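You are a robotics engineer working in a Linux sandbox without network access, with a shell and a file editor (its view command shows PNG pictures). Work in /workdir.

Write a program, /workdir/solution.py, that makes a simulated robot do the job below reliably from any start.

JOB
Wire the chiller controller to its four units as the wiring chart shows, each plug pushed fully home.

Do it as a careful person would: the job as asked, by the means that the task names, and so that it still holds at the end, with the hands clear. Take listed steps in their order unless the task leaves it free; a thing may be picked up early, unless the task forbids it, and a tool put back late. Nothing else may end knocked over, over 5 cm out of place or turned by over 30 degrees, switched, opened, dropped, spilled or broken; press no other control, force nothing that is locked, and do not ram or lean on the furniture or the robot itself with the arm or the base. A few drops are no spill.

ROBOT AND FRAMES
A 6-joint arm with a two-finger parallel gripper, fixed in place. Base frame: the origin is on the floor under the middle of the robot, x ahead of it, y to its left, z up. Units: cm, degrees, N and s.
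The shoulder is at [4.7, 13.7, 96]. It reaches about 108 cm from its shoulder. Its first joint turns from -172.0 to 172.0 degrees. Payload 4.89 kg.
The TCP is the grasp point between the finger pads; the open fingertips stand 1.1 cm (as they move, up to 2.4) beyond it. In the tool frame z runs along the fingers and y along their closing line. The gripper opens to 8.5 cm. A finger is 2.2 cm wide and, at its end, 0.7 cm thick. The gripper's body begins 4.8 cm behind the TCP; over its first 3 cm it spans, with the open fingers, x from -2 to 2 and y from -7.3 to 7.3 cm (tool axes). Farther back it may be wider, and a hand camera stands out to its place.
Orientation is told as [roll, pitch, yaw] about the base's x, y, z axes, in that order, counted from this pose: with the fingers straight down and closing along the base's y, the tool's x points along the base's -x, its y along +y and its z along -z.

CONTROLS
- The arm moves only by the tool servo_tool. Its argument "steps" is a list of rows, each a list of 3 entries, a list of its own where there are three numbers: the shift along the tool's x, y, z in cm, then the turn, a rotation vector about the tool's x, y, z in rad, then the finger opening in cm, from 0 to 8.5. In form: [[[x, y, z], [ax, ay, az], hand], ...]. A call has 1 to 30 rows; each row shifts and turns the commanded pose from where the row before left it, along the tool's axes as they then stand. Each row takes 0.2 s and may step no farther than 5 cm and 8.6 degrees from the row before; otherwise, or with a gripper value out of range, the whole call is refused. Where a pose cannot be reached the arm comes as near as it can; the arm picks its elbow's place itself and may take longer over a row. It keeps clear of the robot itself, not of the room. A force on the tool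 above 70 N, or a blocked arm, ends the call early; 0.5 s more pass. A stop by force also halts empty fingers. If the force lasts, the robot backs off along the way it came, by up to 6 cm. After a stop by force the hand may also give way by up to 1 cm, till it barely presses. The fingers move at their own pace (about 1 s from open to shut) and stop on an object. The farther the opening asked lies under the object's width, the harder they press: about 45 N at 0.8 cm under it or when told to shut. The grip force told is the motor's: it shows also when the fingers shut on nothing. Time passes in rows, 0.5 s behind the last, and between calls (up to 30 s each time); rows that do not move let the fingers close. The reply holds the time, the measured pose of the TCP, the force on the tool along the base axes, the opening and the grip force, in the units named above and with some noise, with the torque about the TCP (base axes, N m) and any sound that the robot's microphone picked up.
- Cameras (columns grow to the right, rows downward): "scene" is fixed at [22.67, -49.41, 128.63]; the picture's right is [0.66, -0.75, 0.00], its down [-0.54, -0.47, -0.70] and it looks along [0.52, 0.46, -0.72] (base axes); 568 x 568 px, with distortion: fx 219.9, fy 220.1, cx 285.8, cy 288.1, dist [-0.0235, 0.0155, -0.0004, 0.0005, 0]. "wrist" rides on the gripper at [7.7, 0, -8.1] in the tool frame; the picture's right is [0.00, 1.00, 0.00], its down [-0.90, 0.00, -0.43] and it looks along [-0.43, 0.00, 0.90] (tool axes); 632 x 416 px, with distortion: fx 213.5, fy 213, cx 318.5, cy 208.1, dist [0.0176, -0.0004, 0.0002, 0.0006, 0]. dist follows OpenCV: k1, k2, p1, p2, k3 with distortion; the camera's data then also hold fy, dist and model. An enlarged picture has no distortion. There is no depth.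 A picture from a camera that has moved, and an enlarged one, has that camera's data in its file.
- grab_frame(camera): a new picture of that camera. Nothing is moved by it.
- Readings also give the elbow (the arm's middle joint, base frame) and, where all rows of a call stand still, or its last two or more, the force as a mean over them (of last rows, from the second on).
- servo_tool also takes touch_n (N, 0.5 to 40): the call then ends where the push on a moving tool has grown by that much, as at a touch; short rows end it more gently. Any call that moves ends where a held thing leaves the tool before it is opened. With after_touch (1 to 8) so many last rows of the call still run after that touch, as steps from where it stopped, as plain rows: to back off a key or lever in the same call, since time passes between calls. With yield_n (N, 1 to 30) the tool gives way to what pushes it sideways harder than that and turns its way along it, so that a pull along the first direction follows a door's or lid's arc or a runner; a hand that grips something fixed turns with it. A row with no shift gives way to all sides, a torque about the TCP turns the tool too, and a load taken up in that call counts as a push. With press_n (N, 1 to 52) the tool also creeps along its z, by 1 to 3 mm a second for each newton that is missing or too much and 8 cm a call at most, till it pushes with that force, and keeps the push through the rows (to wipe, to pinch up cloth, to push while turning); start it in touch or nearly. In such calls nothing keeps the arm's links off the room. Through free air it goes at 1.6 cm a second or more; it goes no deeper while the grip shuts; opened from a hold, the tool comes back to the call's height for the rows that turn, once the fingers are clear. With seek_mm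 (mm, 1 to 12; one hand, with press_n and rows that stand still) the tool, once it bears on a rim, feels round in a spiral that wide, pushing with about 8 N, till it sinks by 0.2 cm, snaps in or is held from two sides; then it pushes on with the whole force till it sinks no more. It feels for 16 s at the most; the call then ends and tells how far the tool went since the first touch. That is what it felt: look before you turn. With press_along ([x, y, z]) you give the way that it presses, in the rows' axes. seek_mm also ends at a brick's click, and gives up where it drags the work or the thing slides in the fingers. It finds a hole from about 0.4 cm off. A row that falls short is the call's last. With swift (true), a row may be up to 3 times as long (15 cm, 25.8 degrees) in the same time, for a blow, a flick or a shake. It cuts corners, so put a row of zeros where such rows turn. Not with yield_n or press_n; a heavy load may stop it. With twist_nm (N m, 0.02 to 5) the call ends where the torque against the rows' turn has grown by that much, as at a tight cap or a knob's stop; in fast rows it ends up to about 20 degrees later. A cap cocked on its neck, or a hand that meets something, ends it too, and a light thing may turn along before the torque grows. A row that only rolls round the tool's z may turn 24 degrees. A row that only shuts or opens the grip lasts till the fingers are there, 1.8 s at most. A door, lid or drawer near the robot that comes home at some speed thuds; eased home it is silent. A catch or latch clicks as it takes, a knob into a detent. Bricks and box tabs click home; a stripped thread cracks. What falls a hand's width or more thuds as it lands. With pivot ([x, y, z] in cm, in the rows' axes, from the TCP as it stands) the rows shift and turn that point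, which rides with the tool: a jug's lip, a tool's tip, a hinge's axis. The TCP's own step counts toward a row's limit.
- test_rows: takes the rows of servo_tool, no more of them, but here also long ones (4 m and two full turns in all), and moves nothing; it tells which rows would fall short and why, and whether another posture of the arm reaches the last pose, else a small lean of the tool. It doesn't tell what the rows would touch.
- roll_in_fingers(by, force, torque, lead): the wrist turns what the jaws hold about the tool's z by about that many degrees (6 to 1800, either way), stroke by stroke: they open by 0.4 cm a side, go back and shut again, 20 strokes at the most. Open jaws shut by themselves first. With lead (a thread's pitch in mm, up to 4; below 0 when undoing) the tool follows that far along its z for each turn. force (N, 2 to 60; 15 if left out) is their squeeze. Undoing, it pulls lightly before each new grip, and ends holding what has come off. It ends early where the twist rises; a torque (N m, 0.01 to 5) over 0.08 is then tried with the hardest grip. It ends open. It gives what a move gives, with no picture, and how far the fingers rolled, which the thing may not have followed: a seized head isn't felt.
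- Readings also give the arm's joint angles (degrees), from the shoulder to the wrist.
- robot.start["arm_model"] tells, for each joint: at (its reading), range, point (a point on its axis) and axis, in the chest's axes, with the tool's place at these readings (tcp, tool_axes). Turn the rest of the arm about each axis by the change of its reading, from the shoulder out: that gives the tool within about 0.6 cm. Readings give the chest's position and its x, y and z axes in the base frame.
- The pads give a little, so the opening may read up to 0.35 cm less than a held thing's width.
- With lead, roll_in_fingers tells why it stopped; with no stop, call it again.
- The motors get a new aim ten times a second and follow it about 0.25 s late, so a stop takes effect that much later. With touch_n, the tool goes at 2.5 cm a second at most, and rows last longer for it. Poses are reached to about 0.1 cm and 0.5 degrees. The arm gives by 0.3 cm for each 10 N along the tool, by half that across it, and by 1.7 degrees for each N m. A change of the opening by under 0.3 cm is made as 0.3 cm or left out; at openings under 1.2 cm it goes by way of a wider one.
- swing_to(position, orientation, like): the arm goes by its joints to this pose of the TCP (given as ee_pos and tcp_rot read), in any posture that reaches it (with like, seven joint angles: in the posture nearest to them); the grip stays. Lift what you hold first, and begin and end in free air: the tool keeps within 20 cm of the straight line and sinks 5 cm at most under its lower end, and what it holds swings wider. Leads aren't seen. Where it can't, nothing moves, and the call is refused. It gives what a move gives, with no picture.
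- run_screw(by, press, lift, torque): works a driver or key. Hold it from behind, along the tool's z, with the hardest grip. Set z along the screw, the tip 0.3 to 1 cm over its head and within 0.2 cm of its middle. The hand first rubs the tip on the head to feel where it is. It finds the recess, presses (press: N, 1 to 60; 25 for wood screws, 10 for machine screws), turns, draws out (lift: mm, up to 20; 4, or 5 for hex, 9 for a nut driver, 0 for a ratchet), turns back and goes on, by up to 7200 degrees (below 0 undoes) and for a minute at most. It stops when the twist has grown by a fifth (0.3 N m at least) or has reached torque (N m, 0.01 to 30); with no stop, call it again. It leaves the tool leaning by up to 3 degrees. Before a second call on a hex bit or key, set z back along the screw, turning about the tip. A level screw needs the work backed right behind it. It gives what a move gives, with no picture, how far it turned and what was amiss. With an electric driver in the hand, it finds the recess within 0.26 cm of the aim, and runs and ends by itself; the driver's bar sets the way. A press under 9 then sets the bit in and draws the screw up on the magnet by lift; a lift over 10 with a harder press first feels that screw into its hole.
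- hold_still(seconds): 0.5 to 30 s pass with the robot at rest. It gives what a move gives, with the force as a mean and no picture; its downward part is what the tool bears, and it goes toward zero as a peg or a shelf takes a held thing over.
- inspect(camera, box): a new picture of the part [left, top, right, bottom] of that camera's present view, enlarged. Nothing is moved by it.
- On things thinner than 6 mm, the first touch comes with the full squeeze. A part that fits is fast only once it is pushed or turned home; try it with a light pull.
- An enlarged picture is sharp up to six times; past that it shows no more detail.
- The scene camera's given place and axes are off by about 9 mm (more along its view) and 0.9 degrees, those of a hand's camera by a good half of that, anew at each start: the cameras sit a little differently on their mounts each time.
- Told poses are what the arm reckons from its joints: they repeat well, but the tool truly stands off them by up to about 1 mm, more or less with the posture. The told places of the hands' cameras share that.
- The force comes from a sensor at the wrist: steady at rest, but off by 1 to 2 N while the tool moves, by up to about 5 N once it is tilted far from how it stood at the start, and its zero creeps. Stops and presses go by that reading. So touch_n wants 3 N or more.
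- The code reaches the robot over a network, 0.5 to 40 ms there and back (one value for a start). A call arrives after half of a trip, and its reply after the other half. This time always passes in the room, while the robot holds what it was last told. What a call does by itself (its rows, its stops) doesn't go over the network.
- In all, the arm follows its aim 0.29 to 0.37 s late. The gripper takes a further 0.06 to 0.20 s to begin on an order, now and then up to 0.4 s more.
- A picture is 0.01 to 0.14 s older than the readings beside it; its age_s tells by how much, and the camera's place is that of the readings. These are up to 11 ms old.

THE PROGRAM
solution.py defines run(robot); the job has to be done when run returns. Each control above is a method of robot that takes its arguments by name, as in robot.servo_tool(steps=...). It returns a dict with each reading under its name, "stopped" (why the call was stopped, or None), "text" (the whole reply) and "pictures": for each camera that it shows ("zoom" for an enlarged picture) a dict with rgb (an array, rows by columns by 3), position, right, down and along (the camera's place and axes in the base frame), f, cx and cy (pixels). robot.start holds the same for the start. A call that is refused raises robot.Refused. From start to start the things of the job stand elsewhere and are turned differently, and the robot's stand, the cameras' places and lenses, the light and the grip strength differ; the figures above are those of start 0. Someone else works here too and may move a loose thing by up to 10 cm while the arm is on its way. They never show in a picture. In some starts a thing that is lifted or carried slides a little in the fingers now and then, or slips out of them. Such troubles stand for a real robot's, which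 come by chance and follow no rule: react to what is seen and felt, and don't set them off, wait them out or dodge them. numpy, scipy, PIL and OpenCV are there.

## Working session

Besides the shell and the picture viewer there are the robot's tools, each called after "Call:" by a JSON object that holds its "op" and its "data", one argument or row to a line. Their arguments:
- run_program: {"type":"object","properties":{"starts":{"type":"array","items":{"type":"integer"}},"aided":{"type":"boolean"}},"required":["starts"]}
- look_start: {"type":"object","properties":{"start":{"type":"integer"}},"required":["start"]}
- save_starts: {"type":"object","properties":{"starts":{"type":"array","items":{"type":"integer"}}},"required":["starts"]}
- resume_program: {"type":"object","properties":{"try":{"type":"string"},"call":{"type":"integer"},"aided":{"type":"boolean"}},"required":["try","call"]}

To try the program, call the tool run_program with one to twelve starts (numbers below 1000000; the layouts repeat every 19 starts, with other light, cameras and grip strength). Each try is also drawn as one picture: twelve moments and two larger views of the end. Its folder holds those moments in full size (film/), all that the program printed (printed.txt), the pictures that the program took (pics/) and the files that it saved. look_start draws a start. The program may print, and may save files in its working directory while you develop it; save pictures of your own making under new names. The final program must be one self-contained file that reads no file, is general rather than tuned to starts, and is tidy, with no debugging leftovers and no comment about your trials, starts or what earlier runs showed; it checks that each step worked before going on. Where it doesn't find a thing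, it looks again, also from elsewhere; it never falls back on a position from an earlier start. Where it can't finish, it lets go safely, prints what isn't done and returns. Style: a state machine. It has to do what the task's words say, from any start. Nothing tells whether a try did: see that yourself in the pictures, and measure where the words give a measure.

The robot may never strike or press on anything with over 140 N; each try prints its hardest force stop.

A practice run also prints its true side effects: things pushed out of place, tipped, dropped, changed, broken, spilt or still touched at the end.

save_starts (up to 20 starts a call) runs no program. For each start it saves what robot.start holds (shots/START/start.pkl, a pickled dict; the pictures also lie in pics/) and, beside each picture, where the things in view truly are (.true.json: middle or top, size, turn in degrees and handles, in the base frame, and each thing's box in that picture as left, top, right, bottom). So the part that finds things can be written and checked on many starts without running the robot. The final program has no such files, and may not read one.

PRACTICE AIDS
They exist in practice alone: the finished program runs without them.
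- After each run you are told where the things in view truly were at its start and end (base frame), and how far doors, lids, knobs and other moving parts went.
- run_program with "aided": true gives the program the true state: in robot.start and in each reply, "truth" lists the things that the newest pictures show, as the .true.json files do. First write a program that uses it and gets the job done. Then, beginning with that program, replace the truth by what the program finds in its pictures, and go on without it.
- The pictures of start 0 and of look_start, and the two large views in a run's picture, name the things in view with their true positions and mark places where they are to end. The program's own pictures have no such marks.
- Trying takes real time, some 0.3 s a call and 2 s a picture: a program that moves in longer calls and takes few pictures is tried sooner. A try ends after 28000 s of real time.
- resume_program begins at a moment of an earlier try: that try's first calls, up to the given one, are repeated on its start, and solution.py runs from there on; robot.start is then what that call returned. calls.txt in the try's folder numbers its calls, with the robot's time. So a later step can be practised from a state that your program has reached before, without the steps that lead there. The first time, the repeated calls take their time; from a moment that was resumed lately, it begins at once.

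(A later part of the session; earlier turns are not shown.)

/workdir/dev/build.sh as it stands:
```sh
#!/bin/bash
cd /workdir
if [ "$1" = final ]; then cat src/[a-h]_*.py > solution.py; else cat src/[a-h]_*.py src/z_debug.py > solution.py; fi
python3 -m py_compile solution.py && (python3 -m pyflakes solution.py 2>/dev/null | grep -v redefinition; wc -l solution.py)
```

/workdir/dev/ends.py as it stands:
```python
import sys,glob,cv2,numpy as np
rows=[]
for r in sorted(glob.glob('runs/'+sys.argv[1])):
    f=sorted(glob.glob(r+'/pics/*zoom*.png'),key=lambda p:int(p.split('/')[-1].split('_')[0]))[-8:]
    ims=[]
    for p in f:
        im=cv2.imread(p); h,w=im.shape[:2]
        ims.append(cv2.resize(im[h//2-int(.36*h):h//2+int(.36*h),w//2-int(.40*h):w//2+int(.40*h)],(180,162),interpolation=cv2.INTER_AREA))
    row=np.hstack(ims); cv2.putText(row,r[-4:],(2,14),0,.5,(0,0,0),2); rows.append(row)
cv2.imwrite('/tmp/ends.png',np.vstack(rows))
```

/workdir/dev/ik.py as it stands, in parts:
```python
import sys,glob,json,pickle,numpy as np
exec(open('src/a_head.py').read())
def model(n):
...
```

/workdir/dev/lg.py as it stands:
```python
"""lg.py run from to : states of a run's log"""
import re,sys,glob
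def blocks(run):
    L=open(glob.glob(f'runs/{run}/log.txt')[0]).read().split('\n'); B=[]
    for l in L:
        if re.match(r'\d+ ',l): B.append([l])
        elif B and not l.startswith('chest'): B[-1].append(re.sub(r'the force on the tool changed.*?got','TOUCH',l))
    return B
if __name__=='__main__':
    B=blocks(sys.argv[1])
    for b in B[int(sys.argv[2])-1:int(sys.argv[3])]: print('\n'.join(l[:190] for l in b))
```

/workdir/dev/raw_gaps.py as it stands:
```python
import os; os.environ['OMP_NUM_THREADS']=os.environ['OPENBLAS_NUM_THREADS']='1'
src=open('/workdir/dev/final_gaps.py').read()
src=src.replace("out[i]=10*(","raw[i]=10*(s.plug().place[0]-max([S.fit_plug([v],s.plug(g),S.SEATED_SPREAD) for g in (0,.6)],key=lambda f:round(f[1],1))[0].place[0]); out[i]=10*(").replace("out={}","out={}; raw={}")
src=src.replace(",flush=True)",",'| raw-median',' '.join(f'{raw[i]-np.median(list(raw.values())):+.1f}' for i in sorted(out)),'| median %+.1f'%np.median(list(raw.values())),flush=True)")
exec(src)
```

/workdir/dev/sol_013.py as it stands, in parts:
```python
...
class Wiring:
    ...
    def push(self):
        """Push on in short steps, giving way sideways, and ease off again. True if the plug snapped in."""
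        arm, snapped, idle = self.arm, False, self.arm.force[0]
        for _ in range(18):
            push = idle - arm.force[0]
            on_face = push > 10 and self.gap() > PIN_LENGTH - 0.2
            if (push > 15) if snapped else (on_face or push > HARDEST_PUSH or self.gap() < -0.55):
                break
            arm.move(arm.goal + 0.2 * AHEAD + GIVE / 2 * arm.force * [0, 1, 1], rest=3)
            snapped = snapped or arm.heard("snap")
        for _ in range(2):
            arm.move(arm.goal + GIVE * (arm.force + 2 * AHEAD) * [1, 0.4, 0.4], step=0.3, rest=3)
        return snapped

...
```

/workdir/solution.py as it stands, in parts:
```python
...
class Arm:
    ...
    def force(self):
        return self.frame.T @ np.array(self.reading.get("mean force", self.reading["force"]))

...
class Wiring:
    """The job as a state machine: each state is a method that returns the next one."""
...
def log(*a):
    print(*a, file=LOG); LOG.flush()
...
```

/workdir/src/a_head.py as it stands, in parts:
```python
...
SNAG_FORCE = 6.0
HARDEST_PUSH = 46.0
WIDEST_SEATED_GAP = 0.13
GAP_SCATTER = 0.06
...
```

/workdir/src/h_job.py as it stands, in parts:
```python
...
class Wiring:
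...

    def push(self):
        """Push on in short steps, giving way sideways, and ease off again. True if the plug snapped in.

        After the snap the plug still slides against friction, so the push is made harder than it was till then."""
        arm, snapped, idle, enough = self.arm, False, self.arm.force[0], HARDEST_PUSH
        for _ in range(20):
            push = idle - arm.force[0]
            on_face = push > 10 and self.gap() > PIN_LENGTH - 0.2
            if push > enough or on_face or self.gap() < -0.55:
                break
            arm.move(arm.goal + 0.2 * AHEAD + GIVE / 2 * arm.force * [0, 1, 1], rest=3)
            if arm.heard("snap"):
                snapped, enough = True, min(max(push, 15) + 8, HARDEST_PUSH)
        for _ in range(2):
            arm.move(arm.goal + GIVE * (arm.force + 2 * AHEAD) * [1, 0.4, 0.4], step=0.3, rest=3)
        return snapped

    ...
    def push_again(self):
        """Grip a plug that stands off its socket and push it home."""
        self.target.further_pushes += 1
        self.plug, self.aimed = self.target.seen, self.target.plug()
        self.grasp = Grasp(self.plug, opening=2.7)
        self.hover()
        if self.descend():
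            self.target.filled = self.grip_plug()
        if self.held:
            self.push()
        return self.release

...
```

Call:
{"op": "run_program", "data": {
  "starts": [7607,163,213,182,177,184],
  "aided": true
}}

```text
start 7607: the program ran to its end; ended at 1124 s after 484 calls; force stops 0; side effects: none; picture: runs/034_start7607/film.png
truly, at the start (base frame, cm): red lead middle [34.6, -38.0, 74.3]; red plug middle [46.0, -44.5, 74.8], turned -133.0 degrees; red plug middle [41.9, -48.9, 74.8], turned -133.0 degrees; blue lead middle [55.9, -24.5, 74.4]; blue plug middle [64.2, -34.2, 74.8], turned -159.0 degrees; blue plug middle [58.6, -36.3, 74.8], turned -159.0 degrees; yellow lead middle [75.9, 0.1, 74.3]; yellow plug middle [88.0, -4.9, 74.8], turned -126.0 degrees; yellow plug middle [84.5, -9.8, 74.8], turned -126.0 degrees; green lead middle [49.0, -18.2, 74.3]; green plug middle [61.8, -20.6, 74.8], turned -114.0 degrees; green plug middle [59.4, -26.1, 74.8], turned -114.0 degrees
truly, at the end (base frame, cm): red lead middle [63.2, -21.3, 75.2]; red plug middle [62.5, -37.9, 77.0], turned -135.0 degrees; blue lead middle [71.2, -14.4, 75.2]; blue plug middle [68.7, -31.6, 77.0], turned -136.0 degrees; yellow lead middle [55.4, -29.6, 76.1]; yellow plug middle [54.4, -45.9, 77.0], turned 45.0 degrees; yellow plug middle [71.8, -28.6, 77.0], turned 45.0 degrees; green lead middle [48.6, -37.5, 76.3]; green plug middle [65.6, -34.8, 77.0], turned 46.0 degrees; green plug middle [45.9, -54.4, 77.0], turned 47.0 degrees; wiring chart middle [84.8, -51.2, 87.3], turned -139.0 degrees
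CHECK 0.03/1.0 0.03/1.0 -0.03/0.7 -0.01/1.0 -0.00/1.0 -0.07/0.9 0.02/1.0 -0.01/1.0 0.05/1.0 0.03/1.0 0.01/0.7 0.01/1.0 0.00/1.0 0.00/0.9 0.02/1.0 -0.01/1.0
PUSH 21 18 15 12 18 14 23 17
SUMMARY filled 8 {} short [] cpu 30

start 163: the program ran to its end; ended at 1065 s after 444 calls; force stops 0; side effects: none; picture: runs/034_start163/film.png
truly, at the start (base frame, cm): red lead middle [41.2, -31.4, 74.3]; red plug middle [52.5, -38.1, 74.8], turned -134.0 degrees; red plug middle [48.3, -42.4, 74.8], turned -134.0 degrees; blue lead middle [56.5, -11.2, 74.3]; blue plug middle [63.8, -22.1, 74.8], turned -160.0 degrees; blue plug middle [58.2, -24.2, 74.8], turned -160.0 degrees; yellow lead middle [68.6, 3.6, 74.3]; yellow plug middle [80.7, -1.5, 74.8], turned -126.0 degrees; yellow plug middle [77.2, -6.3, 74.8], turned -126.0 degrees; green lead middle [66.1, -6.4, 74.3]; green plug middle [74.9, -16.1, 74.8], turned -151.0 degrees; green plug middle [69.7, -19.0, 74.8], turned -151.0 degrees
truly, at the end (base frame, cm): red lead middle [64.8, -15.9, 75.4]; red plug middle [62.5, -30.8, 77.0], turned -135.0 degrees; red plug middle [79.9, -13.4, 77.0], turned -134.0 degrees; blue lead middle [71.6, -7.6, 76.2]; blue plug middle [68.7, -24.6, 77.0], turned -55.0 degrees; blue plug middle [88.4, -4.9, 77.0], turned 45.0 degrees; yellow lead middle [55.2, -22.3, 75.3]; yellow plug middle [71.8, -21.5, 77.0], turned -135.0 degrees; yellow plug middle [54.4, -38.9, 77.0], turned -135.0 degrees; green lead middle [48.7, -30.5, 76.3]; green plug middle [65.6, -27.7, 77.0], turned 46.0 degrees; wiring chart middle [93.1, -38.7, 87.3], turned -134.0 degrees; cracked impeller middle [122.8, 0.3, 75.4], turned -135.0 degrees; scrap tray middle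 [112.5, 22.5, 75.5], turned -135.0 degrees
CHECK -0.00/0.7 0.02/1.0 -0.00/1.0 -0.02/1.0 -0.04/0.9 -0.04/1.0 -0.00/1.0 -0.01/1.0
PUSH 10 13 14 21 24 21 11 14
SUMMARY filled 8 {} short [] cpu 30

start 213: the program ran to its end; ended at 1028 s after 438 calls; force stops 0; side effects: none; picture: runs/034_start213/film.png
truly, at the start (base frame, cm): red lead middle [42.7, -27.2, 74.3]; red plug middle [49.0, -38.7, 74.8], turned -164.0 degrees; red plug middle [43.2, -40.3, 74.8], turned -164.0 degrees; blue lead middle [54.5, -24.2, 74.3]; blue plug middle [66.7, -29.0, 74.8], turned -125.0 degrees; blue plug middle [63.3, -33.9, 74.8], turned -125.0 degrees; yellow lead middle [65.0, -0.2, 74.3]; yellow plug middle [77.6, -3.6, 74.8], turned -118.0 degrees; yellow plug middle [74.8, -8.9, 74.8], turned -118.0 degrees; green lead middle [69.2, -11.4, 74.3]; green plug middle [79.9, -19.5, 74.8], turned -149.0 degrees; green plug middle [74.7, -22.7, 74.8], turned -149.0 degrees
truly, at the end (base frame, cm): red lead middle [68.4, -19.4, 75.4]; red plug middle [66.0, -34.3, 77.0], turned -136.0 degrees; red plug middle [83.4, -17.0, 77.0], turned -135.0 degrees; blue lead middle [74.6, -10.9, 75.4]; blue plug middle [91.9, -8.5, 77.0], turned -135.0 degrees; blue plug middle [72.3, -28.1, 77.0], turned -135.0 degrees; yellow lead middle [58.9, -26.7, 76.2]; yellow plug middle [58.0, -42.4, 77.0], turned 102.0 degrees; yellow plug middle [75.3, -25.0, 77.0], turned -134.0 degrees; green lead middle [52.2, -34.3, 76.2]; green plug middle [49.5, -50.9, 77.0], turned -62.0 degrees; green plug middle [69.1, -31.2, 77.0], turned -134.0 degrees; wiring chart middle [87.1, -46.9, 87.3], turned -143.0 degrees; cracked impeller middle [126.3, -3.2, 75.4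], turned -135.0 degrees; scrap tray middle [116.0, 19.0, 75.5], turned -135.0 degrees
CHECK 0.08/0.9 0.06/1.0 0.02/1.0 0.02/1.0 0.05/1.0 0.03/1.0 0.06/1.0 0.06/1.0
PUSH 18 10 21 10 17 16 18 13
SUMMARY filled 8 {} short [] cpu 29

start 182: the program ran to its end; ended at 1059 s after 445 calls; force stops 0; side effects: none; picture: runs/034_start182/film.png
truly, at the start (base frame, cm): red lead middle [41.2, -31.4, 74.3]; red plug middle [52.5, -38.1, 74.8], turned -134.0 degrees; red plug middle [48.3, -42.4, 74.8], turned -134.0 degrees; blue lead middle [56.5, -11.2, 74.3]; blue plug middle [63.8, -22.1, 74.8], turned -160.0 degrees; blue plug middle [58.2, -24.2, 74.8], turned -160.0 degrees; yellow lead middle [68.6, 3.6, 74.3]; yellow plug middle [80.7, -1.5, 74.8], turned -126.0 degrees; yellow plug middle [77.2, -6.3, 74.8], turned -126.0 degrees; green lead middle [66.1, -6.4, 74.3]; green plug middle [74.9, -16.1, 74.8], turned -151.0 degrees; green plug middle [69.7, -19.0, 74.8], turned -151.0 degrees
truly, at the end (base frame, cm): red lead middle [64.0, -14.2, 75.7]; red plug middle [62.5, -30.8, 77.0], turned -135.0 degrees; red plug middle [79.9, -13.4, 77.0], turned 19.0 degrees; blue lead middle [71.4, -7.7, 76.5]; blue plug middle [68.7, -24.6, 77.0], turned -135.0 degrees; blue plug middle [88.4, -4.9, 77.0], turned 45.0 degrees; yellow lead middle [55.2, -22.2, 75.6]; yellow plug middle [71.8, -21.5, 77.0], turned -135.0 degrees; yellow plug middle [54.4, -38.9, 77.0], turned -135.0 degrees; green lead middle [48.7, -30.5, 76.3]; green plug middle [65.6, -27.7, 77.0], turned 46.0 degrees; green plug middle [45.9, -47.4, 77.0], turned 10.0 degrees; wiring chart middle [93.1, -38.7, 87.3], turned -134.0 degrees; cracked impeller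 middle [122.8, 0.3, 75.4], turned -135.0 degrees; scrap tray middle [112.5, 22.5, 75.5], turned -135.0 degrees
CHECK 0.03/0.8 0.01/1.0 0.03/1.0 0.02/1.0 -0.03/0.7 -0.00/1.0 0.00/1.0 0.03/1.0
PUSH 21 13 22 14 14 21 17 11
SUMMARY filled 8 {} short [] cpu 29

start 177: the program ran to its end; ended at 1048 s after 442 calls; force stops 0; side effects: none; picture: runs/034_start177/film.png
truly, at the start (base frame, cm): red lead middle [33.7, -53.1, 74.3]; red plug middle [43.0, -62.4, 74.8], turned -148.0 degrees; red plug middle [37.9, -65.5, 74.8], turned -148.0 degrees; blue lead middle [46.3, -44.6, 74.3]; blue plug middle [57.3, -51.7, 74.8], turned -136.0 degrees; blue plug middle [53.0, -55.9, 74.8], turned -136.0 degrees; yellow lead middle [64.2, -22.1, 74.5]; yellow plug middle [77.1, -23.7, 74.8], turned -111.0 degrees; yellow plug middle [75.3, -29.4, 74.9], turned -113.0 degrees; green lead middle [69.4, -25.0, 74.3]; green plug middle [74.4, -37.1, 74.8], turned -172.0 degrees; green plug middle [68.4, -37.9, 74.8], turned -170.0 degrees
truly, at the end (base frame, cm): red lead middle [65.4, -35.5, 76.0]; red plug middle [62.5, -52.0, 77.0], turned -136.0 degrees; blue lead middle [70.4, -29.1, 76.8]; blue plug middle [88.3, -26.2, 77.0], turned -134.0 degrees; blue plug middle [68.7, -45.8, 77.0], turned -135.0 degrees; yellow lead middle [57.1, -45.1, 76.2]; yellow plug middle [54.4, -60.1, 77.0], turned -135.0 degrees; yellow plug middle [71.8, -42.7, 77.0], turned -32.0 degrees; green lead middle [48.5, -51.9, 76.1]; green plug middle [45.9, -68.6, 77.0], turned 154.0 degrees; green plug middle [65.6, -48.9, 77.0], turned -134.0 degrees; wiring chart middle [81.1, -71.2, 87.3], turned -135.0 degrees
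CHECK 0.01/1.0 0.08/0.9 -0.01/0.9 0.01/1.0 0.02/1.0 0.01/1.0 0.05/1.0 0.02/0.7
PUSH 25 17 14 12 26 21 12 20
SUMMARY filled 8 {} short [] cpu 29

start 184: the program ran to its end; ended at 1176 s after 491 calls; force stops 0; side effects: none; picture: runs/034_start184/film.png
truly, at the start (base frame, cm): red lead middle [53.5, -32.6, 74.3]; red plug middle [62.3, -42.3, 74.8], turned -151.0 degrees; red plug middle [57.0, -45.2, 74.8], turned -151.0 degrees; blue lead middle [61.1, -21.4, 74.3]; blue plug middle [73.6, -25.3, 74.8], turned -121.0 degrees; blue plug middle [70.6, -30.5, 74.8], turned -121.0 degrees; yellow lead middle [77.1, -1.4, 74.4]; yellow plug middle [88.0, -6.9, 74.8], turned -128.0 degrees; yellow plug middle [85.8, -12.0, 74.8], turned -132.0 degrees; green lead middle [73.0, -3.3, 74.4]; green plug middle [80.2, -14.6, 74.8], turned -168.0 degrees; green plug middle [74.1, -16.0, 74.8], turned -152.0 degrees
truly, at the end (base frame, cm): red lead middle [75.3, -19.5, 76.1]; red plug middle [73.1, -34.3, 77.0], turned -135.0 degrees; red plug middle [90.5, -17.0, 77.0], turned -135.0 degrees; blue lead middle [81.6, -10.9, 75.4]; blue plug middle [99.0, -8.5, 77.0], turned -135.0 degrees; blue plug middle [79.3, -28.1, 77.0], turned -136.0 degrees; yellow lead middle [65.8, -26.6, 76.1]; yellow plug middle [65.0, -42.4, 77.0], turned 168.0 degrees; yellow plug middle [82.4, -25.0, 77.0], turned -134.0 degrees; green lead middle [60.7, -33.3, 76.1]; green plug middle [76.2, -31.2, 77.0], turned 1.0 degrees; wiring chart middle [97.0, -44.6, 87.3], turned -128.0 degrees
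CHECK 0.09/1.0 0.03/0.7 0.04/0.8 0.03/0.8 0.03/1.0 0.02/1.0 0.05/1.0 0.07/1.0
PUSH 23 24 14 19 14 19 20 17
SUMMARY filled 8 {"the plugs can't be laid clear": 2} short [] cpu 34
```

```bash
cd /workdir && python3 dev/cyc.py 034_start7607 034_start163 034_start213 034_start182 034_start177 034_start184; python3 dev/raw_gaps.py '034_*'; grep -A32 ' push_again' runs/034_start7607/log.txt | cut -c1-150
```

```text
== 034_start7607 13 cycles
   5 y(-6.8,34.7|10,-0)>aside{-7,49 -29,41 -7,33}
   13 b(-5.3,-8.3|-23,0)>S2{-7,26 -23,10 -2,2} aim[0.93 [-0.04, 0.06, -0.01] [-0.2, -4.1, 0.0]]
   24 g(-14.2,5.1|21,0)>aside{-18,28 -29,8 -21,-13}
   32 b(-6.4,21.0|44,0)>S30
   42 r(-8.3,-29.0|2,0)>S-7{-7,18 -23,1 -2,-7} aim[0.78 [-0.08, 0.07, -0.05] [0.1, -4.1, -0.5]]
   53 r(-7.6,14.4|34,0)>S18
   63 y(-8.7,47.6|27,-1)>S7{-8,-14 -24,3 -2,7} w1.68 aim[0.76 [0.0, 0.07, -0.05] [-0.2, -3.9, -0.1]]
   74 y(-7.6,-10.6|-29,0)>S-18
   84 g(-21.6,-13.1|-70,-0)>S-2{-7,-26 -23,-10 -2,-2}
   95 g(-8.3,-23.9|-40,1)>S-30 w1.73
   105 g(-8.3,-23.9|-41,1)>aside PUSH_AGAIN
   111 r(-1.6,-6.6|-1,0)>aside
== 034_start163 12 cycles
   5 b(-9.3,-5.0|-24,0)>aside{-7,33 -29,41 -7,49}
   13 g(-5.0,6.8|-16,0)>aside{-9,-38 -29,-26 -25,-4}
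   21 r(-3.5,-18.8|1,-0)>S-7{-7,4 -24,-11 -2,-7}
   32 r(-8.0,2.1|59,-0)>S18
   42 y(-9.6,27.0|9,0)>S7{-8,-14 -24,3 -2,7}
   53 y(-8.5,-9.1|-28,0)>S-18
   63 g(-9.3,-34.9|-34,0)>S-2{-7,-26 -23,-10 -2,-2}
   74 g(-9.1,-24.0|-46,1)>S-30 w1.71
   84 b(-9.4,33.1|-32,0)>S2{-7,26 -23,10 -2,2} w1.67
   95 b(-6.8,24.1|37,0)>S30
   105 b(-6.8,24.2|37,-0)>aside
== 034_start213 12 cycles
   5 b(-4.7,-2.3|10,-0)>aside{-7,28 -29,36 -7,44}
   13 g(-3.5,7.8|-14,0)>aside{-6,-39 -29,-39 -9,-28}
   21 r(-10.4,-21.7|-29,0)>S-7{-7,12 -24,-3 -2,-7}
   32 r(-7.7,10.4|66,0)>S18
   42 y(-13.2,17.7|17,0)>S7{-7,-16 -24,1 -2,7}
   53 y(-8.3,-11.7|-46,1)>S-18 w1.67
   63 g(-9.1,-28.1|34,0)>S-2{-7,-26 -23,-10 -2,-2} aim[0.79 [-0.04, 0.02, -0.06] [-0.3, -3.6, 0.3]]
   74 g(-8.5,-26.0|-57,0)>S-30 w1.67
   84 b(-8.5,29.4|-4,0)>S2{-7,26 -23,10 -2,2} aim[0.90 [-0.02, 0.02, -0.03] [-0.1, -3.6, 0.1]]
   95 b(-7.1,26.3|40,0)>S30
   105 b(-7.1,26.2|40,0)>aside
== 034_start182 12 cycles
   5 b(-9.2,-5.1|-24,0)>aside{-7,33 -29,41 -7,49}
   13 g(-4.9,6.8|-16,0)>aside{-9,-38 -29,-26 -25,-4}
   21 r(-3.4,-18.8|2,0)>S-7{-7,18 -23,1 -2,-7}
   32 r(-7.4,15.0|47,0)>S18 w1.68
   42 y(-9.5,27.0|9,0)>S7{-8,-14 -24,3 -2,7}
   53 y(-8.3,-8.8|-29,0)>S-18
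   63 g(-8.7,-34.4|-29,0)>S-2{-7,-26 -23,-10 -2,-2}
   74 g(-9.2,-23.5|-47,0)>S-30 w1.68
   84 b(-9.5,33.3|-32,0)>S2{-7,26 -23,10 -2,2} w1.72
   95 b(-6.9,25.3|40,0)>S30
   105 b(-6.9,25.4|40,0)>aside
== 034_start177 12 cycles
   5 y(-11.1,23.8|24,0)>aside{-7,49 -29,41 -7,33}
   13 g(-7.3,7.5|-35,0)>aside{-25,34 -29,11 -14,29}
   21 r(-8.0,-27.7|-13,0)>S-7{-7,18 -23,1 -2,-7} aim[1.00 [-0.02, -0.04, -0.04] [-0.1, -5.0, -0.2]]
   32 r(-7.1,15.4|47,0)>S18 w1.68
   42 b(-5.4,-16.1|-2,0)>S2{-13,22 -24,2 -2,2}
   53 b(-12.3,18.5|41,0)>S30
   63 y(-8.3,47.7|26,-0)>S7{-7,-16 -24,1 -2,7} w1.68 aim[0.81 [-0.01, -0.08, -0.0] [0.1, -4.8, -0.4]]
   74 y(-9.5,-10.0|-64,0)>S-18
   84 g(-14.3,28.5|52,1)>S-2{-7,-26 -23,-10 -2,-2} aim[0.61 [0.04, -0.08, -0.02] [-0.0, -2.0, 0.1]]
   95 g(-7.4,-23.3|-45,1)>S-30 w1.72 aim[0.57 [0.01, -0.1, -0.11] [0.2, 0.7, -0.5]]
   105 g(-7.4,-23.3|-46,1)>aside
== 034_start184 14 cycles
   5 b(-7.4,0.1|15,-0)>aside{-7,34 -29,26 -14,44}
   13 r(-5.1,-25.7|-16,0)>aside{-7,-37 -29,-29 -25,-6}
   21 y(-8.3,18.2|3,0)>S7{-7,-18 -23,-1 -2,7}
   32 g(-13.5,6.6|-110,0)>aside{-14,-21 -29,-39 -6,-39} g10/0/0.08/2.2 PINCH
   40 y(-8.2,-13.8|-57,1)>S-18 w1.73
   50 g(-11.7,-36.4|-41,0)>S-2{-7,-13 -24,2 -2,-2} w1.68
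   61 g(-1.5,-20.8|-57,-0)>S-30 g10/0/0.08/2.2 PINCH PULL_OUT
   67 g(-7.8,-14.4|-69,0)>S-30
   77 r(-6.5,-34.6|-21,-0)>S-7{-7,16 -24,-1 -2,-7} w1.68
   88 r(-10.2,12.0|69,0)>S18
   98 b(-9.4,32.7|30,0)>S2{-7,26 -23,10 -2,2}
   109 b(-7.4,25.6|42,0)>S30
   119 b(-7.4,25.7|42,0)>aside
034_start163 mm over flush: +0.0 +0.1 +0.0 -0.1 +0.0 +0.1 +0.1 +0.2 | raw-median +0.3 +0.3 +0.1 -0.0 +0.0 -0.0 -0.2 -0.0 | median +0.1
034_start177 mm over flush: -0.0 -0.0 -0.1 -0.1 +0.0 +0.1 -0.0 +0.1 | raw-median +0.2 +0.1 -0.1 +0.1 +0.0 -0.7 -0.3 -0.0 | median -0.1
034_start182 mm over flush: -0.0 +0.1 +0.1 -0.0 -0.1 +0.1 +0.1 +0.0 | raw-median +0.2 +0.6 -0.0 -0.1 -0.1 +0.1 +0.0 -0.1 | median -0.2
034_start184 mm over flush: +0.1 +0.0 +0.1 +0.0 -0.3 -0.2 +0.2 -0.0 | raw-median +0.2 +0.1 +0.1 -0.1 -0.3 -0.1 +0.1 -0.5 | median -0.4
034_start213 mm over flush: -0.0 -0.1 -0.1 -0.1 -0.1 -0.1 +0.0 -0.2 | raw-median +0.3 +0.1 +0.3 +0.3 -0.1 -0.1 -0.1 -0.3 | median -0.5
034_start7607 mm over flush: +0.1 +0.1 -0.1 +0.1 -0.1 +0.1 +0.1 +0.0 | raw-median -0.0 +0.0 +0.0 +0.0 -0.4 -0.2 -0.1 +0.1 | median -0.1
108 push_again call 439 t 1059.2
      gap 0.07 F [-0.13  0.84 -0.01] yz [-0.04  0.01] w 1.6 
   width 1.6 39.1 F [-0.13  0.84 -0.01] off [ 0.06 -0.    0.  ]
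      gap 0.07 F [-5.53  0.06  1.25] yz [-0.04 -0.  ] w 1.6 
      gap 0.07 F [-10.77  -0.83   2.52] yz [-0.04  0.  ] w 1.6 
      gap 0.06 F [-14.27   0.55   3.2 ] yz [-0.04  0.01] w 1.6 
      gap 0.08 F [-19.98  -0.19   2.37] yz [-0.05 -0.01] w 1.6 
      gap 0.07 F [-26.58  -1.36   2.93] yz [-0.05 -0.02] w 1.6 
      gap 0.07 F [-32.59  -2.42   3.78] yz [-0.05 -0.03] w 1.6 
      gap 0.03 F [-37.91  -1.26   2.72] yz [-0.06 -0.04] w 1.6 
      gap -0.10 F [-38.67  -1.32   3.13] yz [-0.04 -0.08] w 1.6 
      gap -0.27 F [-38.87  -1.29   1.29] yz [-0.05 -0.08] w 1.6 
      gap -0.44 F [-38.81   0.42   1.31] yz [-0.07 -0.07] w 1.6 
      gap -0.58 F [-40.5   -0.64   1.18] yz [-0.04 -0.07] w 1.6 
      gap -0.56 F [-7.3   2.15 -6.61] yz [-0.04 -0.05] w 1.6 
      gap -0.55 F [-4.95  2.55 -5.43] yz [-0.04 -0.04] w 1.6 
109 release call 457 t 1089.8
110 rise call 459 t 1094.1
111 survey call 460 t 1099.2
112 choose call 468 t 1107.9
   loose 
   -> r(-1.6,-6.6,2.99|-1,0) None None course None
113 check call 468 t 1107.9
```

```bash
cd /workdir && cat > dev/inject_f.py <<'EOF'


_check = Wiring.check
def check(self):
    nxt = _check(self)
    log('   GAPS', np.array([10 * s.gap for s in self.sockets]).round(1))
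    if nxt is None:
        for i in (0, 7, 1, 4, 2, 6, 3, 5):
            if not self.sockets[i].further_pushes:
                self.target = self.sockets[i]
                return self.push_again
    return nxt
Wiring.check = check
EOF
dev/build.sh; cat dev/inject_f.py >> solution.py
```

```text
1735 solution.py
```

Call:
{"op": "run_program", "data": {
  "starts": [214,226],
  "aided": true
}}

```text
start 214: the program ran to its end; ended at 1525 s after 791 calls; force stops 0; side effects: none; picture: runs/035_start214/film.png
truly, at the start (base frame, cm): red lead middle [29.2, -44.0, 74.3]; red plug middle [38.7, -53.1, 74.8], turned -147.0 degrees; red plug middle [33.6, -56.3, 74.8], turned -147.0 degrees; blue lead middle [36.0, -34.6, 74.3]; blue plug middle [48.8, -37.3, 74.8], turned -115.0 degrees; blue plug middle [46.3, -42.7, 74.8], turned -115.0 degrees; yellow lead middle [64.3, -17.8, 74.3]; yellow plug middle [77.4, -18.5, 74.8], turned -106.0 degrees; yellow plug middle [75.7, -24.3, 74.8], turned -106.0 degrees; green lead middle [52.4, -20.5, 74.3]; green plug middle [64.3, -25.8, 74.8], turned -127.0 degrees; green plug middle [60.7, -30.6, 74.8], turned -127.0 degrees
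truly, at the end (base frame, cm): red lead middle [57.0, -28.5, 76.1]; red plug middle [55.4, -44.9, 77.0], turned -135.0 degrees; red plug middle [72.8, -27.6, 76.9], turned -25.0 degrees; blue lead middle [64.2, -21.3, 75.8]; blue plug middle [81.3, -19.1, 77.0], turned -135.0 degrees; blue plug middle [61.6, -38.7, 76.9], turned -22.0 degrees; yellow lead middle [48.2, -36.4, 75.2]; yellow plug middle [64.7, -35.6, 77.0], turned -135.0 degrees; yellow plug middle [47.3, -53.0, 76.9], turned -135.0 degrees; green lead middle [41.2, -44.2, 75.7]; green plug middle [58.5, -41.8, 76.9], turned 45.0 degrees; cracked impeller middle [115.7, -13.9, 75.4], turned -135.0 degrees; scrap tray middle [105.4, 8.4, 75.5], turned -135.0 degrees
CHECK 0.01/1.0 -0.01/1.0 -0.01/1.0 -0.01/1.0 -0.04/1.0 0.01/1.0 0.03/0.7 -0.03/1.0 0.00/1.0 0.01/1.0 -0.01/1.0 -0.01/1.0 -0.02/0.9 -0.03/1.0 0.01/0.7 -0.04/1.0 -0.03/1.0 0.03/0.7 -0.02/1.0 -0.03/1.0 -0.01/1.0 -0.06/1.0 -0.01/1.0 -0.01/1.0 -0.02/1.0 -0.03/1.0 -0.00/1.0 -0.01/1.0 -0.06/0.8 -0.02/1.0 0.02/0.7 -0.05/1.0 -0.01/1.0 -0.02/1.0 -0.00/1.0 -0.02/1.0 -0.05/0.8 -0.05/1.0 0.02/0.7 -0.05/1.0 -0.05/1.0 0.02/0.7 -0.03/1.0 -0.05/0.8 -0.01/0.9 -0.00/1.0 -0.04/1.0 -0.03/1.0 -0.05/1.0 0.02/0.9 -0.05/1.0 -0.04/0.9 -0.03/0.9 -0.00/1.0 -0.04/1.0 -0.00/1.0 -0.06/1.0 0.01/0.9 -0.02/1.0 -0.08/0.8 -0.04/0.9 -0.03/0.9 -0.06/1.0 -0.01/1.0 0.02/1.0 -0.07/1.0 -0.04/1.0 -0.06/0.9 -0.04/0.9 -0.05/1.0 -0.02/0.7 -0.07/1.0
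PUSH 21 12 21 12 13 19 17 26
SUMMARY filled 8 {} short [] cpu 45

start 226: the program ran to its end; ended at 1519 s after 796 calls; force stops 0; side effects: none; picture: runs/035_start226/film.png
truly, at the start (base frame, cm): red lead middle [35.3, -36.7, 74.3]; red plug middle [42.4, -47.7, 74.8], turned -161.0 degrees; red plug middle [36.7, -49.7, 74.8], turned -161.0 degrees; blue lead middle [42.1, -24.3, 74.3]; blue plug middle [54.7, -27.8, 74.8], turned -119.0 degrees; blue plug middle [51.8, -33.1, 74.8], turned -119.0 degrees; yellow lead middle [60.8, -1.7, 74.3]; yellow plug middle [72.7, -7.0, 74.8], turned -127.0 degrees; yellow plug middle [69.0, -11.8, 74.8], turned -127.0 degrees; green lead middle [60.1, -18.4, 74.3]; green plug middle [73.0, -19.9, 74.8], turned -110.0 degrees; green plug middle [71.0, -25.5, 74.8], turned -110.0 degrees; wiring chart middle [75.9, -60.0, 87.3], turned -130.0 degrees
truly, at the end (base frame, cm): red lead middle [60.7, -25.0, 76.1]; red plug middle [59.0, -41.4, 77.0], turned -136.0 degrees; red plug middle [76.3, -24.0, 77.0], turned -39.0 degrees; blue lead middle [67.5, -17.9, 75.3]; blue plug middle [84.8, -15.5, 77.0], turned -135.0 degrees; blue plug middle [65.2, -35.2, 77.0], turned -136.0 degrees; yellow lead middle [51.9, -33.7, 76.1]; yellow plug middle [50.9, -49.5, 76.9], turned 138.0 degrees; yellow plug middle [68.3, -32.1, 77.0], turned -135.0 degrees; green lead middle [46.8, -42.5, 76.0]; green plug middle [42.4, -57.9, 77.0], turned -135.0 degrees; green plug middle [62.0, -38.3, 77.0], turned -73.0 degrees; cracked impeller middle [119.2, -10.3, 75.4], turned -135.0 degrees; scrap tray middle [109.0, 12.0, 75.5], turned -135.0 degrees
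CHECK 0.01/1.0 0.04/0.7 -0.00/1.0 -0.01/1.0 0.00/1.0 -0.00/1.0 -0.00/1.0 0.06/1.0 0.04/1.0 0.02/0.7 -0.02/1.0 -0.02/0.9 0.02/1.0 -0.01/1.0 -0.01/1.0 0.07/1.0 0.07/1.0 -0.00/1.0 0.01/0.9 0.01/1.0 0.00/0.8 0.00/1.0 0.04/0.7 -0.02/1.0 -0.01/1.0 0.05/1.0 -0.03/1.0 -0.01/0.8 -0.03/0.9 -0.01/1.0 0.00/1.0 0.09/1.0 0.01/1.0 0.04/1.0 -0.00/1.0 -0.01/1.0 -0.02/0.9 0.00/1.0 0.02/1.0 0.05/1.0 0.02/1.0 0.00/1.0 -0.01/0.9 -0.04/0.9 -0.02/0.8 -0.03/1.0 0.02/0.7 -0.02/1.0 0.04/1.0 0.01/1.0 -0.01/1.0 -0.03/0.9 -0.05/0.8 0.00/1.0 0.01/0.7 -0.00/1.0 0.03/1.0 0.02/1.0 -0.03/1.0 -0.04/0.9 -0.04/0.7 -0.03/0.9 0.01/0.7 0.02/1.0 0.04/1.0 0.00/1.0 -0.04/0.9 -0.03/0.8 -0.02/0.9 0.01/0.9 -0.03/0.7 0.05/1.0
PUSH 24 22 18 13 16 24 10 16
SUMMARY filled 8 {} short [] cpu 48
```

```bash
cd /workdir && grep -h GAPS runs/035_start214/log.txt; echo; grep -h GAPS runs/035_start226/log.txt; python3 dev/raw_gaps.py '035_*'; grep -A22 ' push_again' runs/035_start214/log.txt | grep -v "survey\|choose\|loose\|->\|check\|rise" | cut -c1-110 | head -90; python3 dev/ends.py '03[45]_*'
```

```text
   GAPS [-0.1  0.4  0.1  0.1  0.3 -0.3  0.1 -0.1]
   GAPS [ 0.3  0.2  0.1  0.1  0.4 -0.1 -0.1 -0. ]
   GAPS [ 0.2  0.3  0.1  0.6  0.3 -0.3  0.1  0.1]
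   GAPS [ 0.2  0.6  0.1  0.   0.5 -0.2  0.3  0.2]
   GAPS [ 0.5  0.4  0.2  0.   0.5 -0.2  0.2  0.1]
   GAPS [ 0.3  0.5  0.1  0.   0.5 -0.2  0.4  0.3]
   GAPS [ 0.5  0.4  0.3  0.   0.5 -0.2  0.4  0. ]
   GAPS [ 0.2  0.8  0.4  0.3  0.6 -0.1  0.6  0.1]
   GAPS [ 0.5  0.4  0.6  0.4  0.7  0.2  0.7 -0.2]

   GAPS [ 0.  -0.   0.1  0.  -0.6  0.  -0.4 -0.1]
   GAPS [ 0.1 -0.2  0.2  0.2 -0.7  0.1 -0.2 -0.4]
   GAPS [-0.1 -0.1 -0.  -0.  -0.7  0.  -0.4  0.2]
   GAPS [ 0.1  0.3  0.1  0.3 -0.9 -0.  -0.5  0.1]
   GAPS [-0.   0.2  0.1  0.  -0.5 -0.2 -0.4 -0.1]
   GAPS [ 0.1  0.4  0.2  0.3 -0.2 -0.  -0.2  0.2]
   GAPS [ 0.1  0.3  0.4 -0.  -0.4 -0.1 -0.1  0. ]
   GAPS [ 0.3  0.4  0.3  0.3 -0.3 -0.2 -0.1 -0.2]
   GAPS [-0.1  0.2  0.3  0.4 -0.5  0.3 -0.  -0.4]
035_start214 mm over flush: +0.2 +0.5 +0.4 +0.3 +0.2 +0.4 +0.4 +0.1 | raw-median +0.0 -0.0 +0.1 -0.1 +0.2 -0.3 +0.2 -0.6 | median +0.5
035_start226 mm over flush: +0.2 +0.3 +0.4 +0.4 +0.3 +0.3 +0.2 -0.1 | raw-median -0.2 +0.1 +0.2 +0.3 -0.6 +0.2 -0.1 -0.5 | median +0.1
108 push_again call 444 t 1042.5
      gap -0.01 F [0.32 2.4  0.57] yz [0.05 0.03] w 1.6 
   width 1.6 39.3 F [0.32 2.4  0.57] off [0.   0.04 0.  ]
      gap -0.01 F [-6.16  3.39  1.66] yz [0.04 0.03] w 1.6 
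      gap -0.01 F [-12.7    1.66   2.72] yz [0.08 0.04] w 1.6 
      gap -0.02 F [-17.54   1.23   3.46] yz [0.08 0.04] w 1.6 
      gap -0.01 F [-23.8   -0.79   2.44] yz [0.08 0.03] w 1.6 
      gap -0.01 F [-30.29   0.02   3.45] yz [0.07 0.03] w 1.6 
      gap -0.01 F [-33.16   0.06   2.48] yz [0.08 0.01] w 1.6 
      gap -0.04 F [-38.63  -2.02   3.53] yz [ 0.07 -0.03] w 1.6 
      gap -0.12 F [-43.32  -0.37   2.44] yz [ 0.07 -0.07] w 1.6 
      gap -0.20 F [-45.81  -0.18   3.56] yz [ 0.09 -0.08] w 1.6 
      gap -0.18 F [-5.26  2.64 -5.01] yz [ 0.07 -0.1 ] w 1.6 
      gap -0.18 F [-5.32  2.3  -5.12] yz [ 0.07 -0.09] w 1.6 
109 release call 460 t 1069.4
   GAPS [ 0.3  0.2  0.1  0.1  0.4 -0.1 -0.1 -0. ]
114 push_again call 487 t 1102.4
      gap -0.01 F [-0.3   3.18  1.7 ] yz [0.1  0.01] w 1.6 
   width 1.6 38.6 F [-0.3   3.18  1.7 ] off [ 0.01  0.09 -0.05]
      gap -0.01 F [-6.84  3.97  2.87] yz [0.1  0.01] w 1.6 
      gap -0.01 F [-12.4    1.63   1.77] yz [0.1  0.01] w 1.6 
      gap -0.01 F [-19.28   0.33   2.56] yz [0.09 0.01] w 1.6 
      gap -0.01 F [-23.64   0.45   3.27] yz [0.1  0.01] w 1.6 
      gap -0.02 F [-29.7   -1.02   2.11] yz [0.06 0.  ] w 1.6 
      gap -0.02 F [-36.48   0.66   2.68] yz [ 0.06 -0.02] w 1.6 
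      gap -0.04 F [-40.7    1.11   3.11] yz [ 0.05 -0.04] w 1.6 
      gap -0.11 F [-45.03  -0.49   0.05] yz [ 0.08 -0.1 ] w 1.6 
      gap -0.19 F [-46.66   1.16   1.96] yz [ 0.08 -0.11] w 1.6 
      gap -0.18 F [-5.87 -2.27 -6.25] yz [ 0.05 -0.09] w 1.6 
      gap -0.18 F [-3.77 -0.95 -4.2 ] yz [ 0.06 -0.09] w 1.6 
115 release call 503 t 1131.0
   GAPS [ 0.2  0.3  0.1  0.6  0.3 -0.3  0.1  0.1]
120 push_again call 530 t 1163.4
      gap 0.02 F [0.03 3.71 1.46] yz [ 0.05 -0.  ] w 1.73 
   width 1.73 37.8 F [0.03 3.71 1.46] off [ 0.02  0.06 -0.09]
      gap 0.02 F [-4.62  2.06  1.85] yz [ 0.06 -0.01] w 1.73 
      gap 0.01 F [-12.58   1.11   1.64] yz [ 0.05 -0.01] w 1.73 
      gap 0.02 F [-17.44   0.68   2.13] yz [ 0.06 -0.  ] w 1.68 
      gap 0.02 F [-24.13  -1.42   3.19] yz [ 0.06 -0.02] w 1.68 
      gap 0.02 F [-30.39  -0.24   4.36] yz [ 0.06 -0.02] w 1.68 
      gap 0.01 F [-33.97  -0.49   2.85] yz [ 0.06 -0.04] w 1.68 
      gap -0.01 F [-39.31  -2.17   3.52] yz [ 0.08 -0.06] w 1.68 
      gap -0.08 F [-41.56   0.57   1.5 ] yz [ 0.06 -0.13] w 1.73 
      gap -0.19 F [-45.6   -0.44   0.73] yz [ 0.05 -0.16] w 1.73 
      gap -0.28 F [-46.69  -0.83   0.81] yz [ 0.07 -0.16] w 1.73 
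      gap -0.27 F [-8.46  2.93 -5.75] yz [ 0.05 -0.14] w 1.73 
      gap -0.26 F [-2.89  1.81 -7.37] yz [ 0.06 -0.14] w 1.73 
121 release call 547 t 1192.1
   GAPS [ 0.2  0.6  0.1  0.   0.5 -0.2  0.3  0.2]
126 push_again call 574 t 1224.8
      gap 0.05 F [-0.65  1.96  0.86] yz [0.11 0.02] w 1.6 
   width 1.6 38.8 F [-0.65  1.96  0.86] off [-0.05  0.08  0.06]
      gap 0.05 F [-5.48  2.    1.55] yz [0.11 0.01] w 1.6 
      gap 0.04 F [-12.69   0.71   2.41] yz [0.11 0.02] w 1.6 
      gap 0.04 F [-17.32  -0.14   2.87] yz [0.11 0.02] w 1.6 
      gap 0.03 F [-24.    -2.64   1.96] yz [0.11 0.02] w 1.6 
      gap 0.04 F [-30.04  -1.93   2.69] yz [0.12 0.  ] w 1.6 
      gap 0.03 F [-35.63  -1.46   3.41] yz [ 0.11 -0.02] w 1.6 
      gap 0.03 F [-38.54  -1.51   2.62] yz [ 0.11 -0.04] w 1.6 
      gap 0.02 F [-42.08  -1.78   3.65] yz [ 0.11 -0.06] w 1.6 
      gap -0.09 F [-46.51  -0.69   2.37] yz [ 0.09 -0.11] w 1.6 
      gap -0.27 F [-47.19  -0.79   2.6 ] yz [ 0.1  -0.13] w 1.6 
      gap -0.26 F [-8.96  3.02 -5.43] yz [ 0.09 -0.11] w 1.6 
      gap -0.25 F [-4.6   3.67 -5.87] yz [ 0.09 -0.06] w 1.6 
127 release call 591 t 1252.1
   GAPS [ 0.5  0.4  0.2  0.   0.5 -0.2  0.2  0.1]
132 push_again call 618 t 1284.5
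      gap 0.02 F [0.07 4.05 1.16] yz [0.09 0.03] w 1.6 
   width 1.6 38.8 F [0.07 4.05 1.16] off [0.01 0.06 0.02]
      gap 0.02 F [-3.8   2.45  1.95] yz [0.08 0.03] w 1.6 
      gap 0.01 F [-10.18   0.29   2.93] yz [0.09 0.03] w 1.6 
      gap 0.01 F [-17.13   1.35   3.81] yz [0.08 0.02] w 1.6 
      gap 0.01 F [-23.65  -0.69   2.97] yz [0.09 0.02] w 1.6 
      gap 0.01 F [-27.82  -1.     3.74] yz [0.09 0.02] w 1.6 
      gap -0.00 F [-33.43   0.57   4.81] yz [0.09 0.01] w 1.6 
      gap -0.03 F [-39.75  -1.47   3.65] yz [ 0.09 -0.02] w 1.6 
      gap -0.07 F [-42.08  -2.09   1.75] yz [ 0.11 -0.09] w 1.6 
      gap -0.18 F [-46.58  -0.49   3.18] yz [ 0.07 -0.12] w 1.6 
      gap -0.17 F [-5.57  1.38 -5.66] yz [ 0.1  -0.08] w 1.6 
      gap -0.17 F [-2.8   1.62 -7.31] yz [ 0.09 -0.09] w 1.6 
133 release call 634 t 1312.0
   GAPS [ 0.3  0.5  0.1  0.   0.5 -0.2  0.4  0.3]
138 push_again call 661 t 1344.6
      gap 0.05 F [-0.62  3.71  0.59] yz [0.06 0.02] w 1.6 
   width 1.6 39.0 F [-0.62  3.71  0.59] off [ 0.04  0.06 -0.01]
      gap 0.05 F [-4.74  3.14  1.31] yz [0.06 0.02] w 1.6 
      gap 0.04 F [-11.17   1.16   2.24] yz [0.08 0.02] w 1.6 
      gap 0.04 F [-18.03   2.43   3.39] yz [0.07 0.  ] w 1.6 
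      gap 0.04 F [-24.45   0.78   2.24] yz [0.07 0.01] w 1.6 
      gap 0.04 F [-30.85  -0.62   2.98] yz [ 0.07 -0.  ] w 1.6 
```

View /tmp/ends.png

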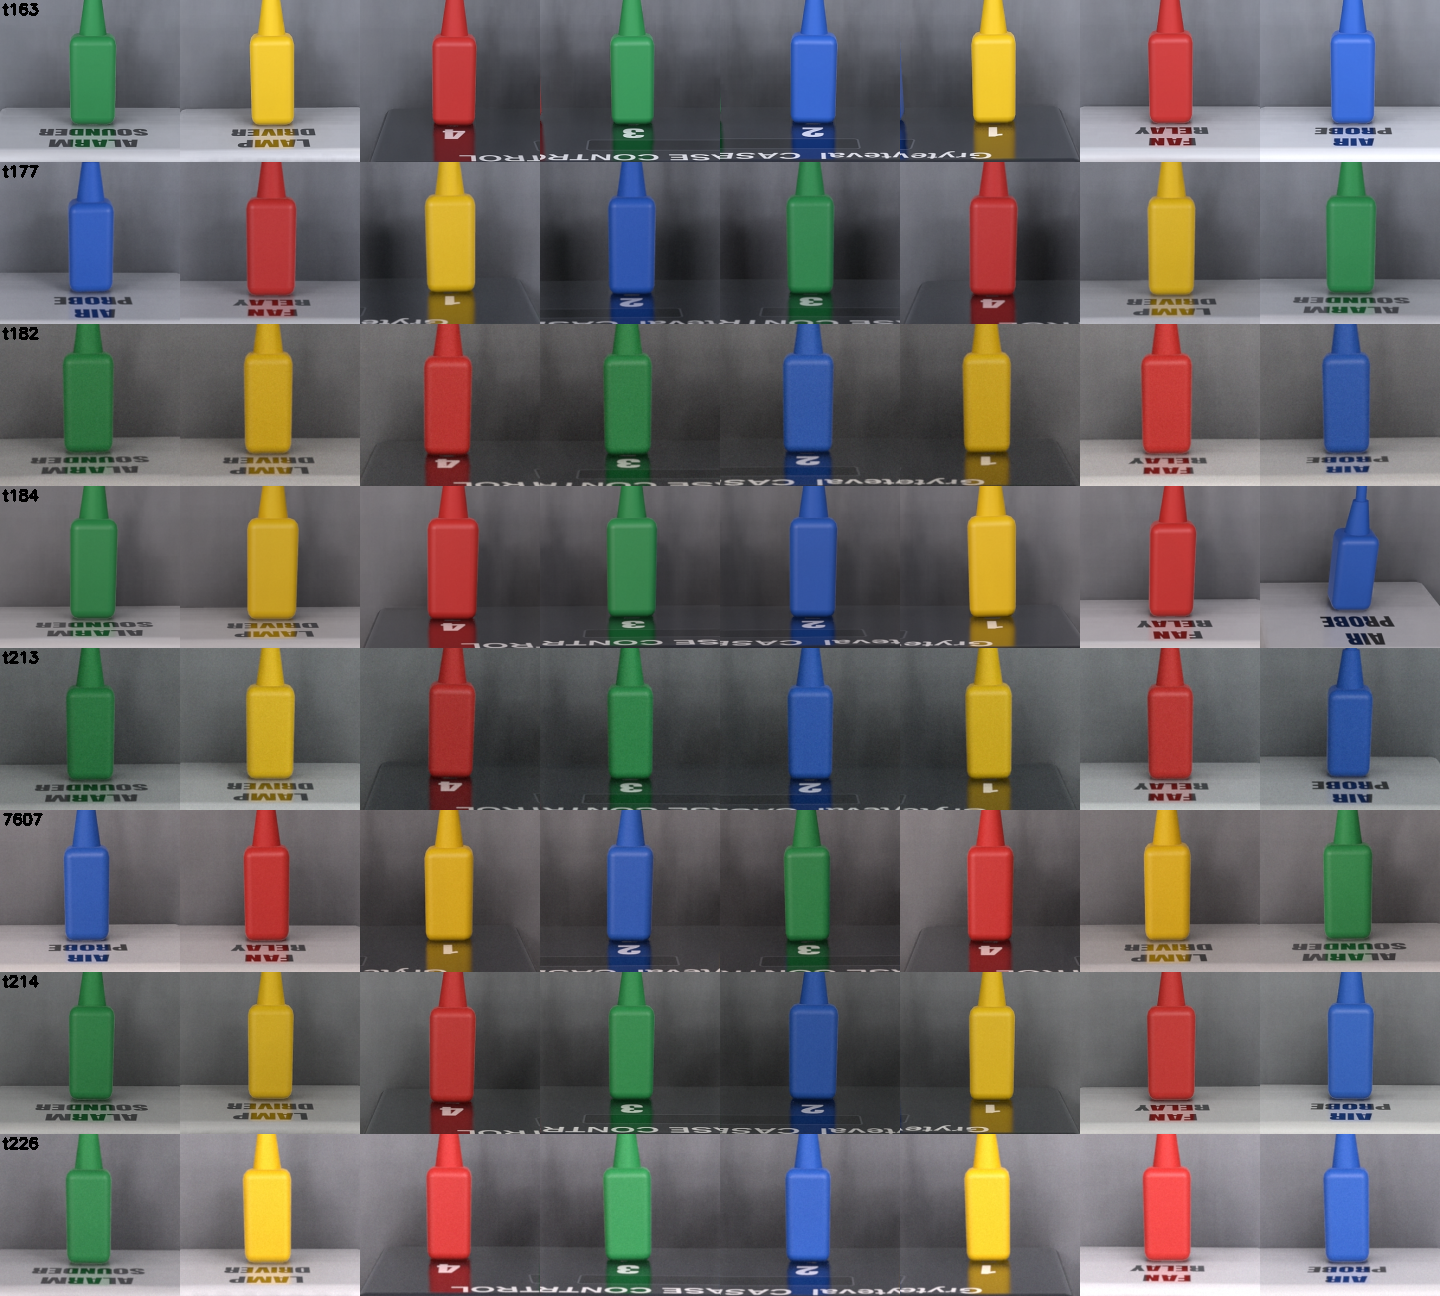

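```bash
cd /workdir && python3 - <<'EOF'
p='src/h_job.py'; s=open(p).read()
def rep(a,b):
    global s
    assert s.count(a)==1,a; s=s.replace(a,b)
rep("    def push(self):\n","    def push(self, enough=HARDEST_PUSH):\n")
rep("        arm, snapped, idle, enough = self.arm, False, self.arm.force[0], HARDEST_PUSH\n","        arm, snapped, idle = self.arm, False, self.arm.force[0]\n")
rep('''        """Grip a plug that stands off its socket and push it home."""
''','''        """Grip a plug that stands off its socket and push it home, less hard if it is all but there."""
''')
rep('''        if self.held:
            self.push()
''','''        if self.held:
            self.push(HARDEST_PUSH if self.target.gap > WIDEST_SEATED_GAP else FIRM_PUSH)
''')
open(p,'w').write(s)
p='src/a_head.py'; s=open(p).read()
rep("HARDEST_PUSH = 46.0\n","FIRM_PUSH = 27.0\nHARDEST_PUSH = 46.0\n")
open(p,'w').write(s)
EOF
dev/build.sh; cat dev/inject_f.py >> solution.py; grep -n "push" src/z_debug.py | cut -c1-120
```

```text
1736 solution.py
28:            if k == 'servo_tool' and STATE[0] in ('enter', 'push_home') or k == 'servo_tool' and STATE[0] == 'push_ag
75:for name in 'find_controller calibrate find_units read_chart choose pick_up close_fingers rise carry lost_plug put_do
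```

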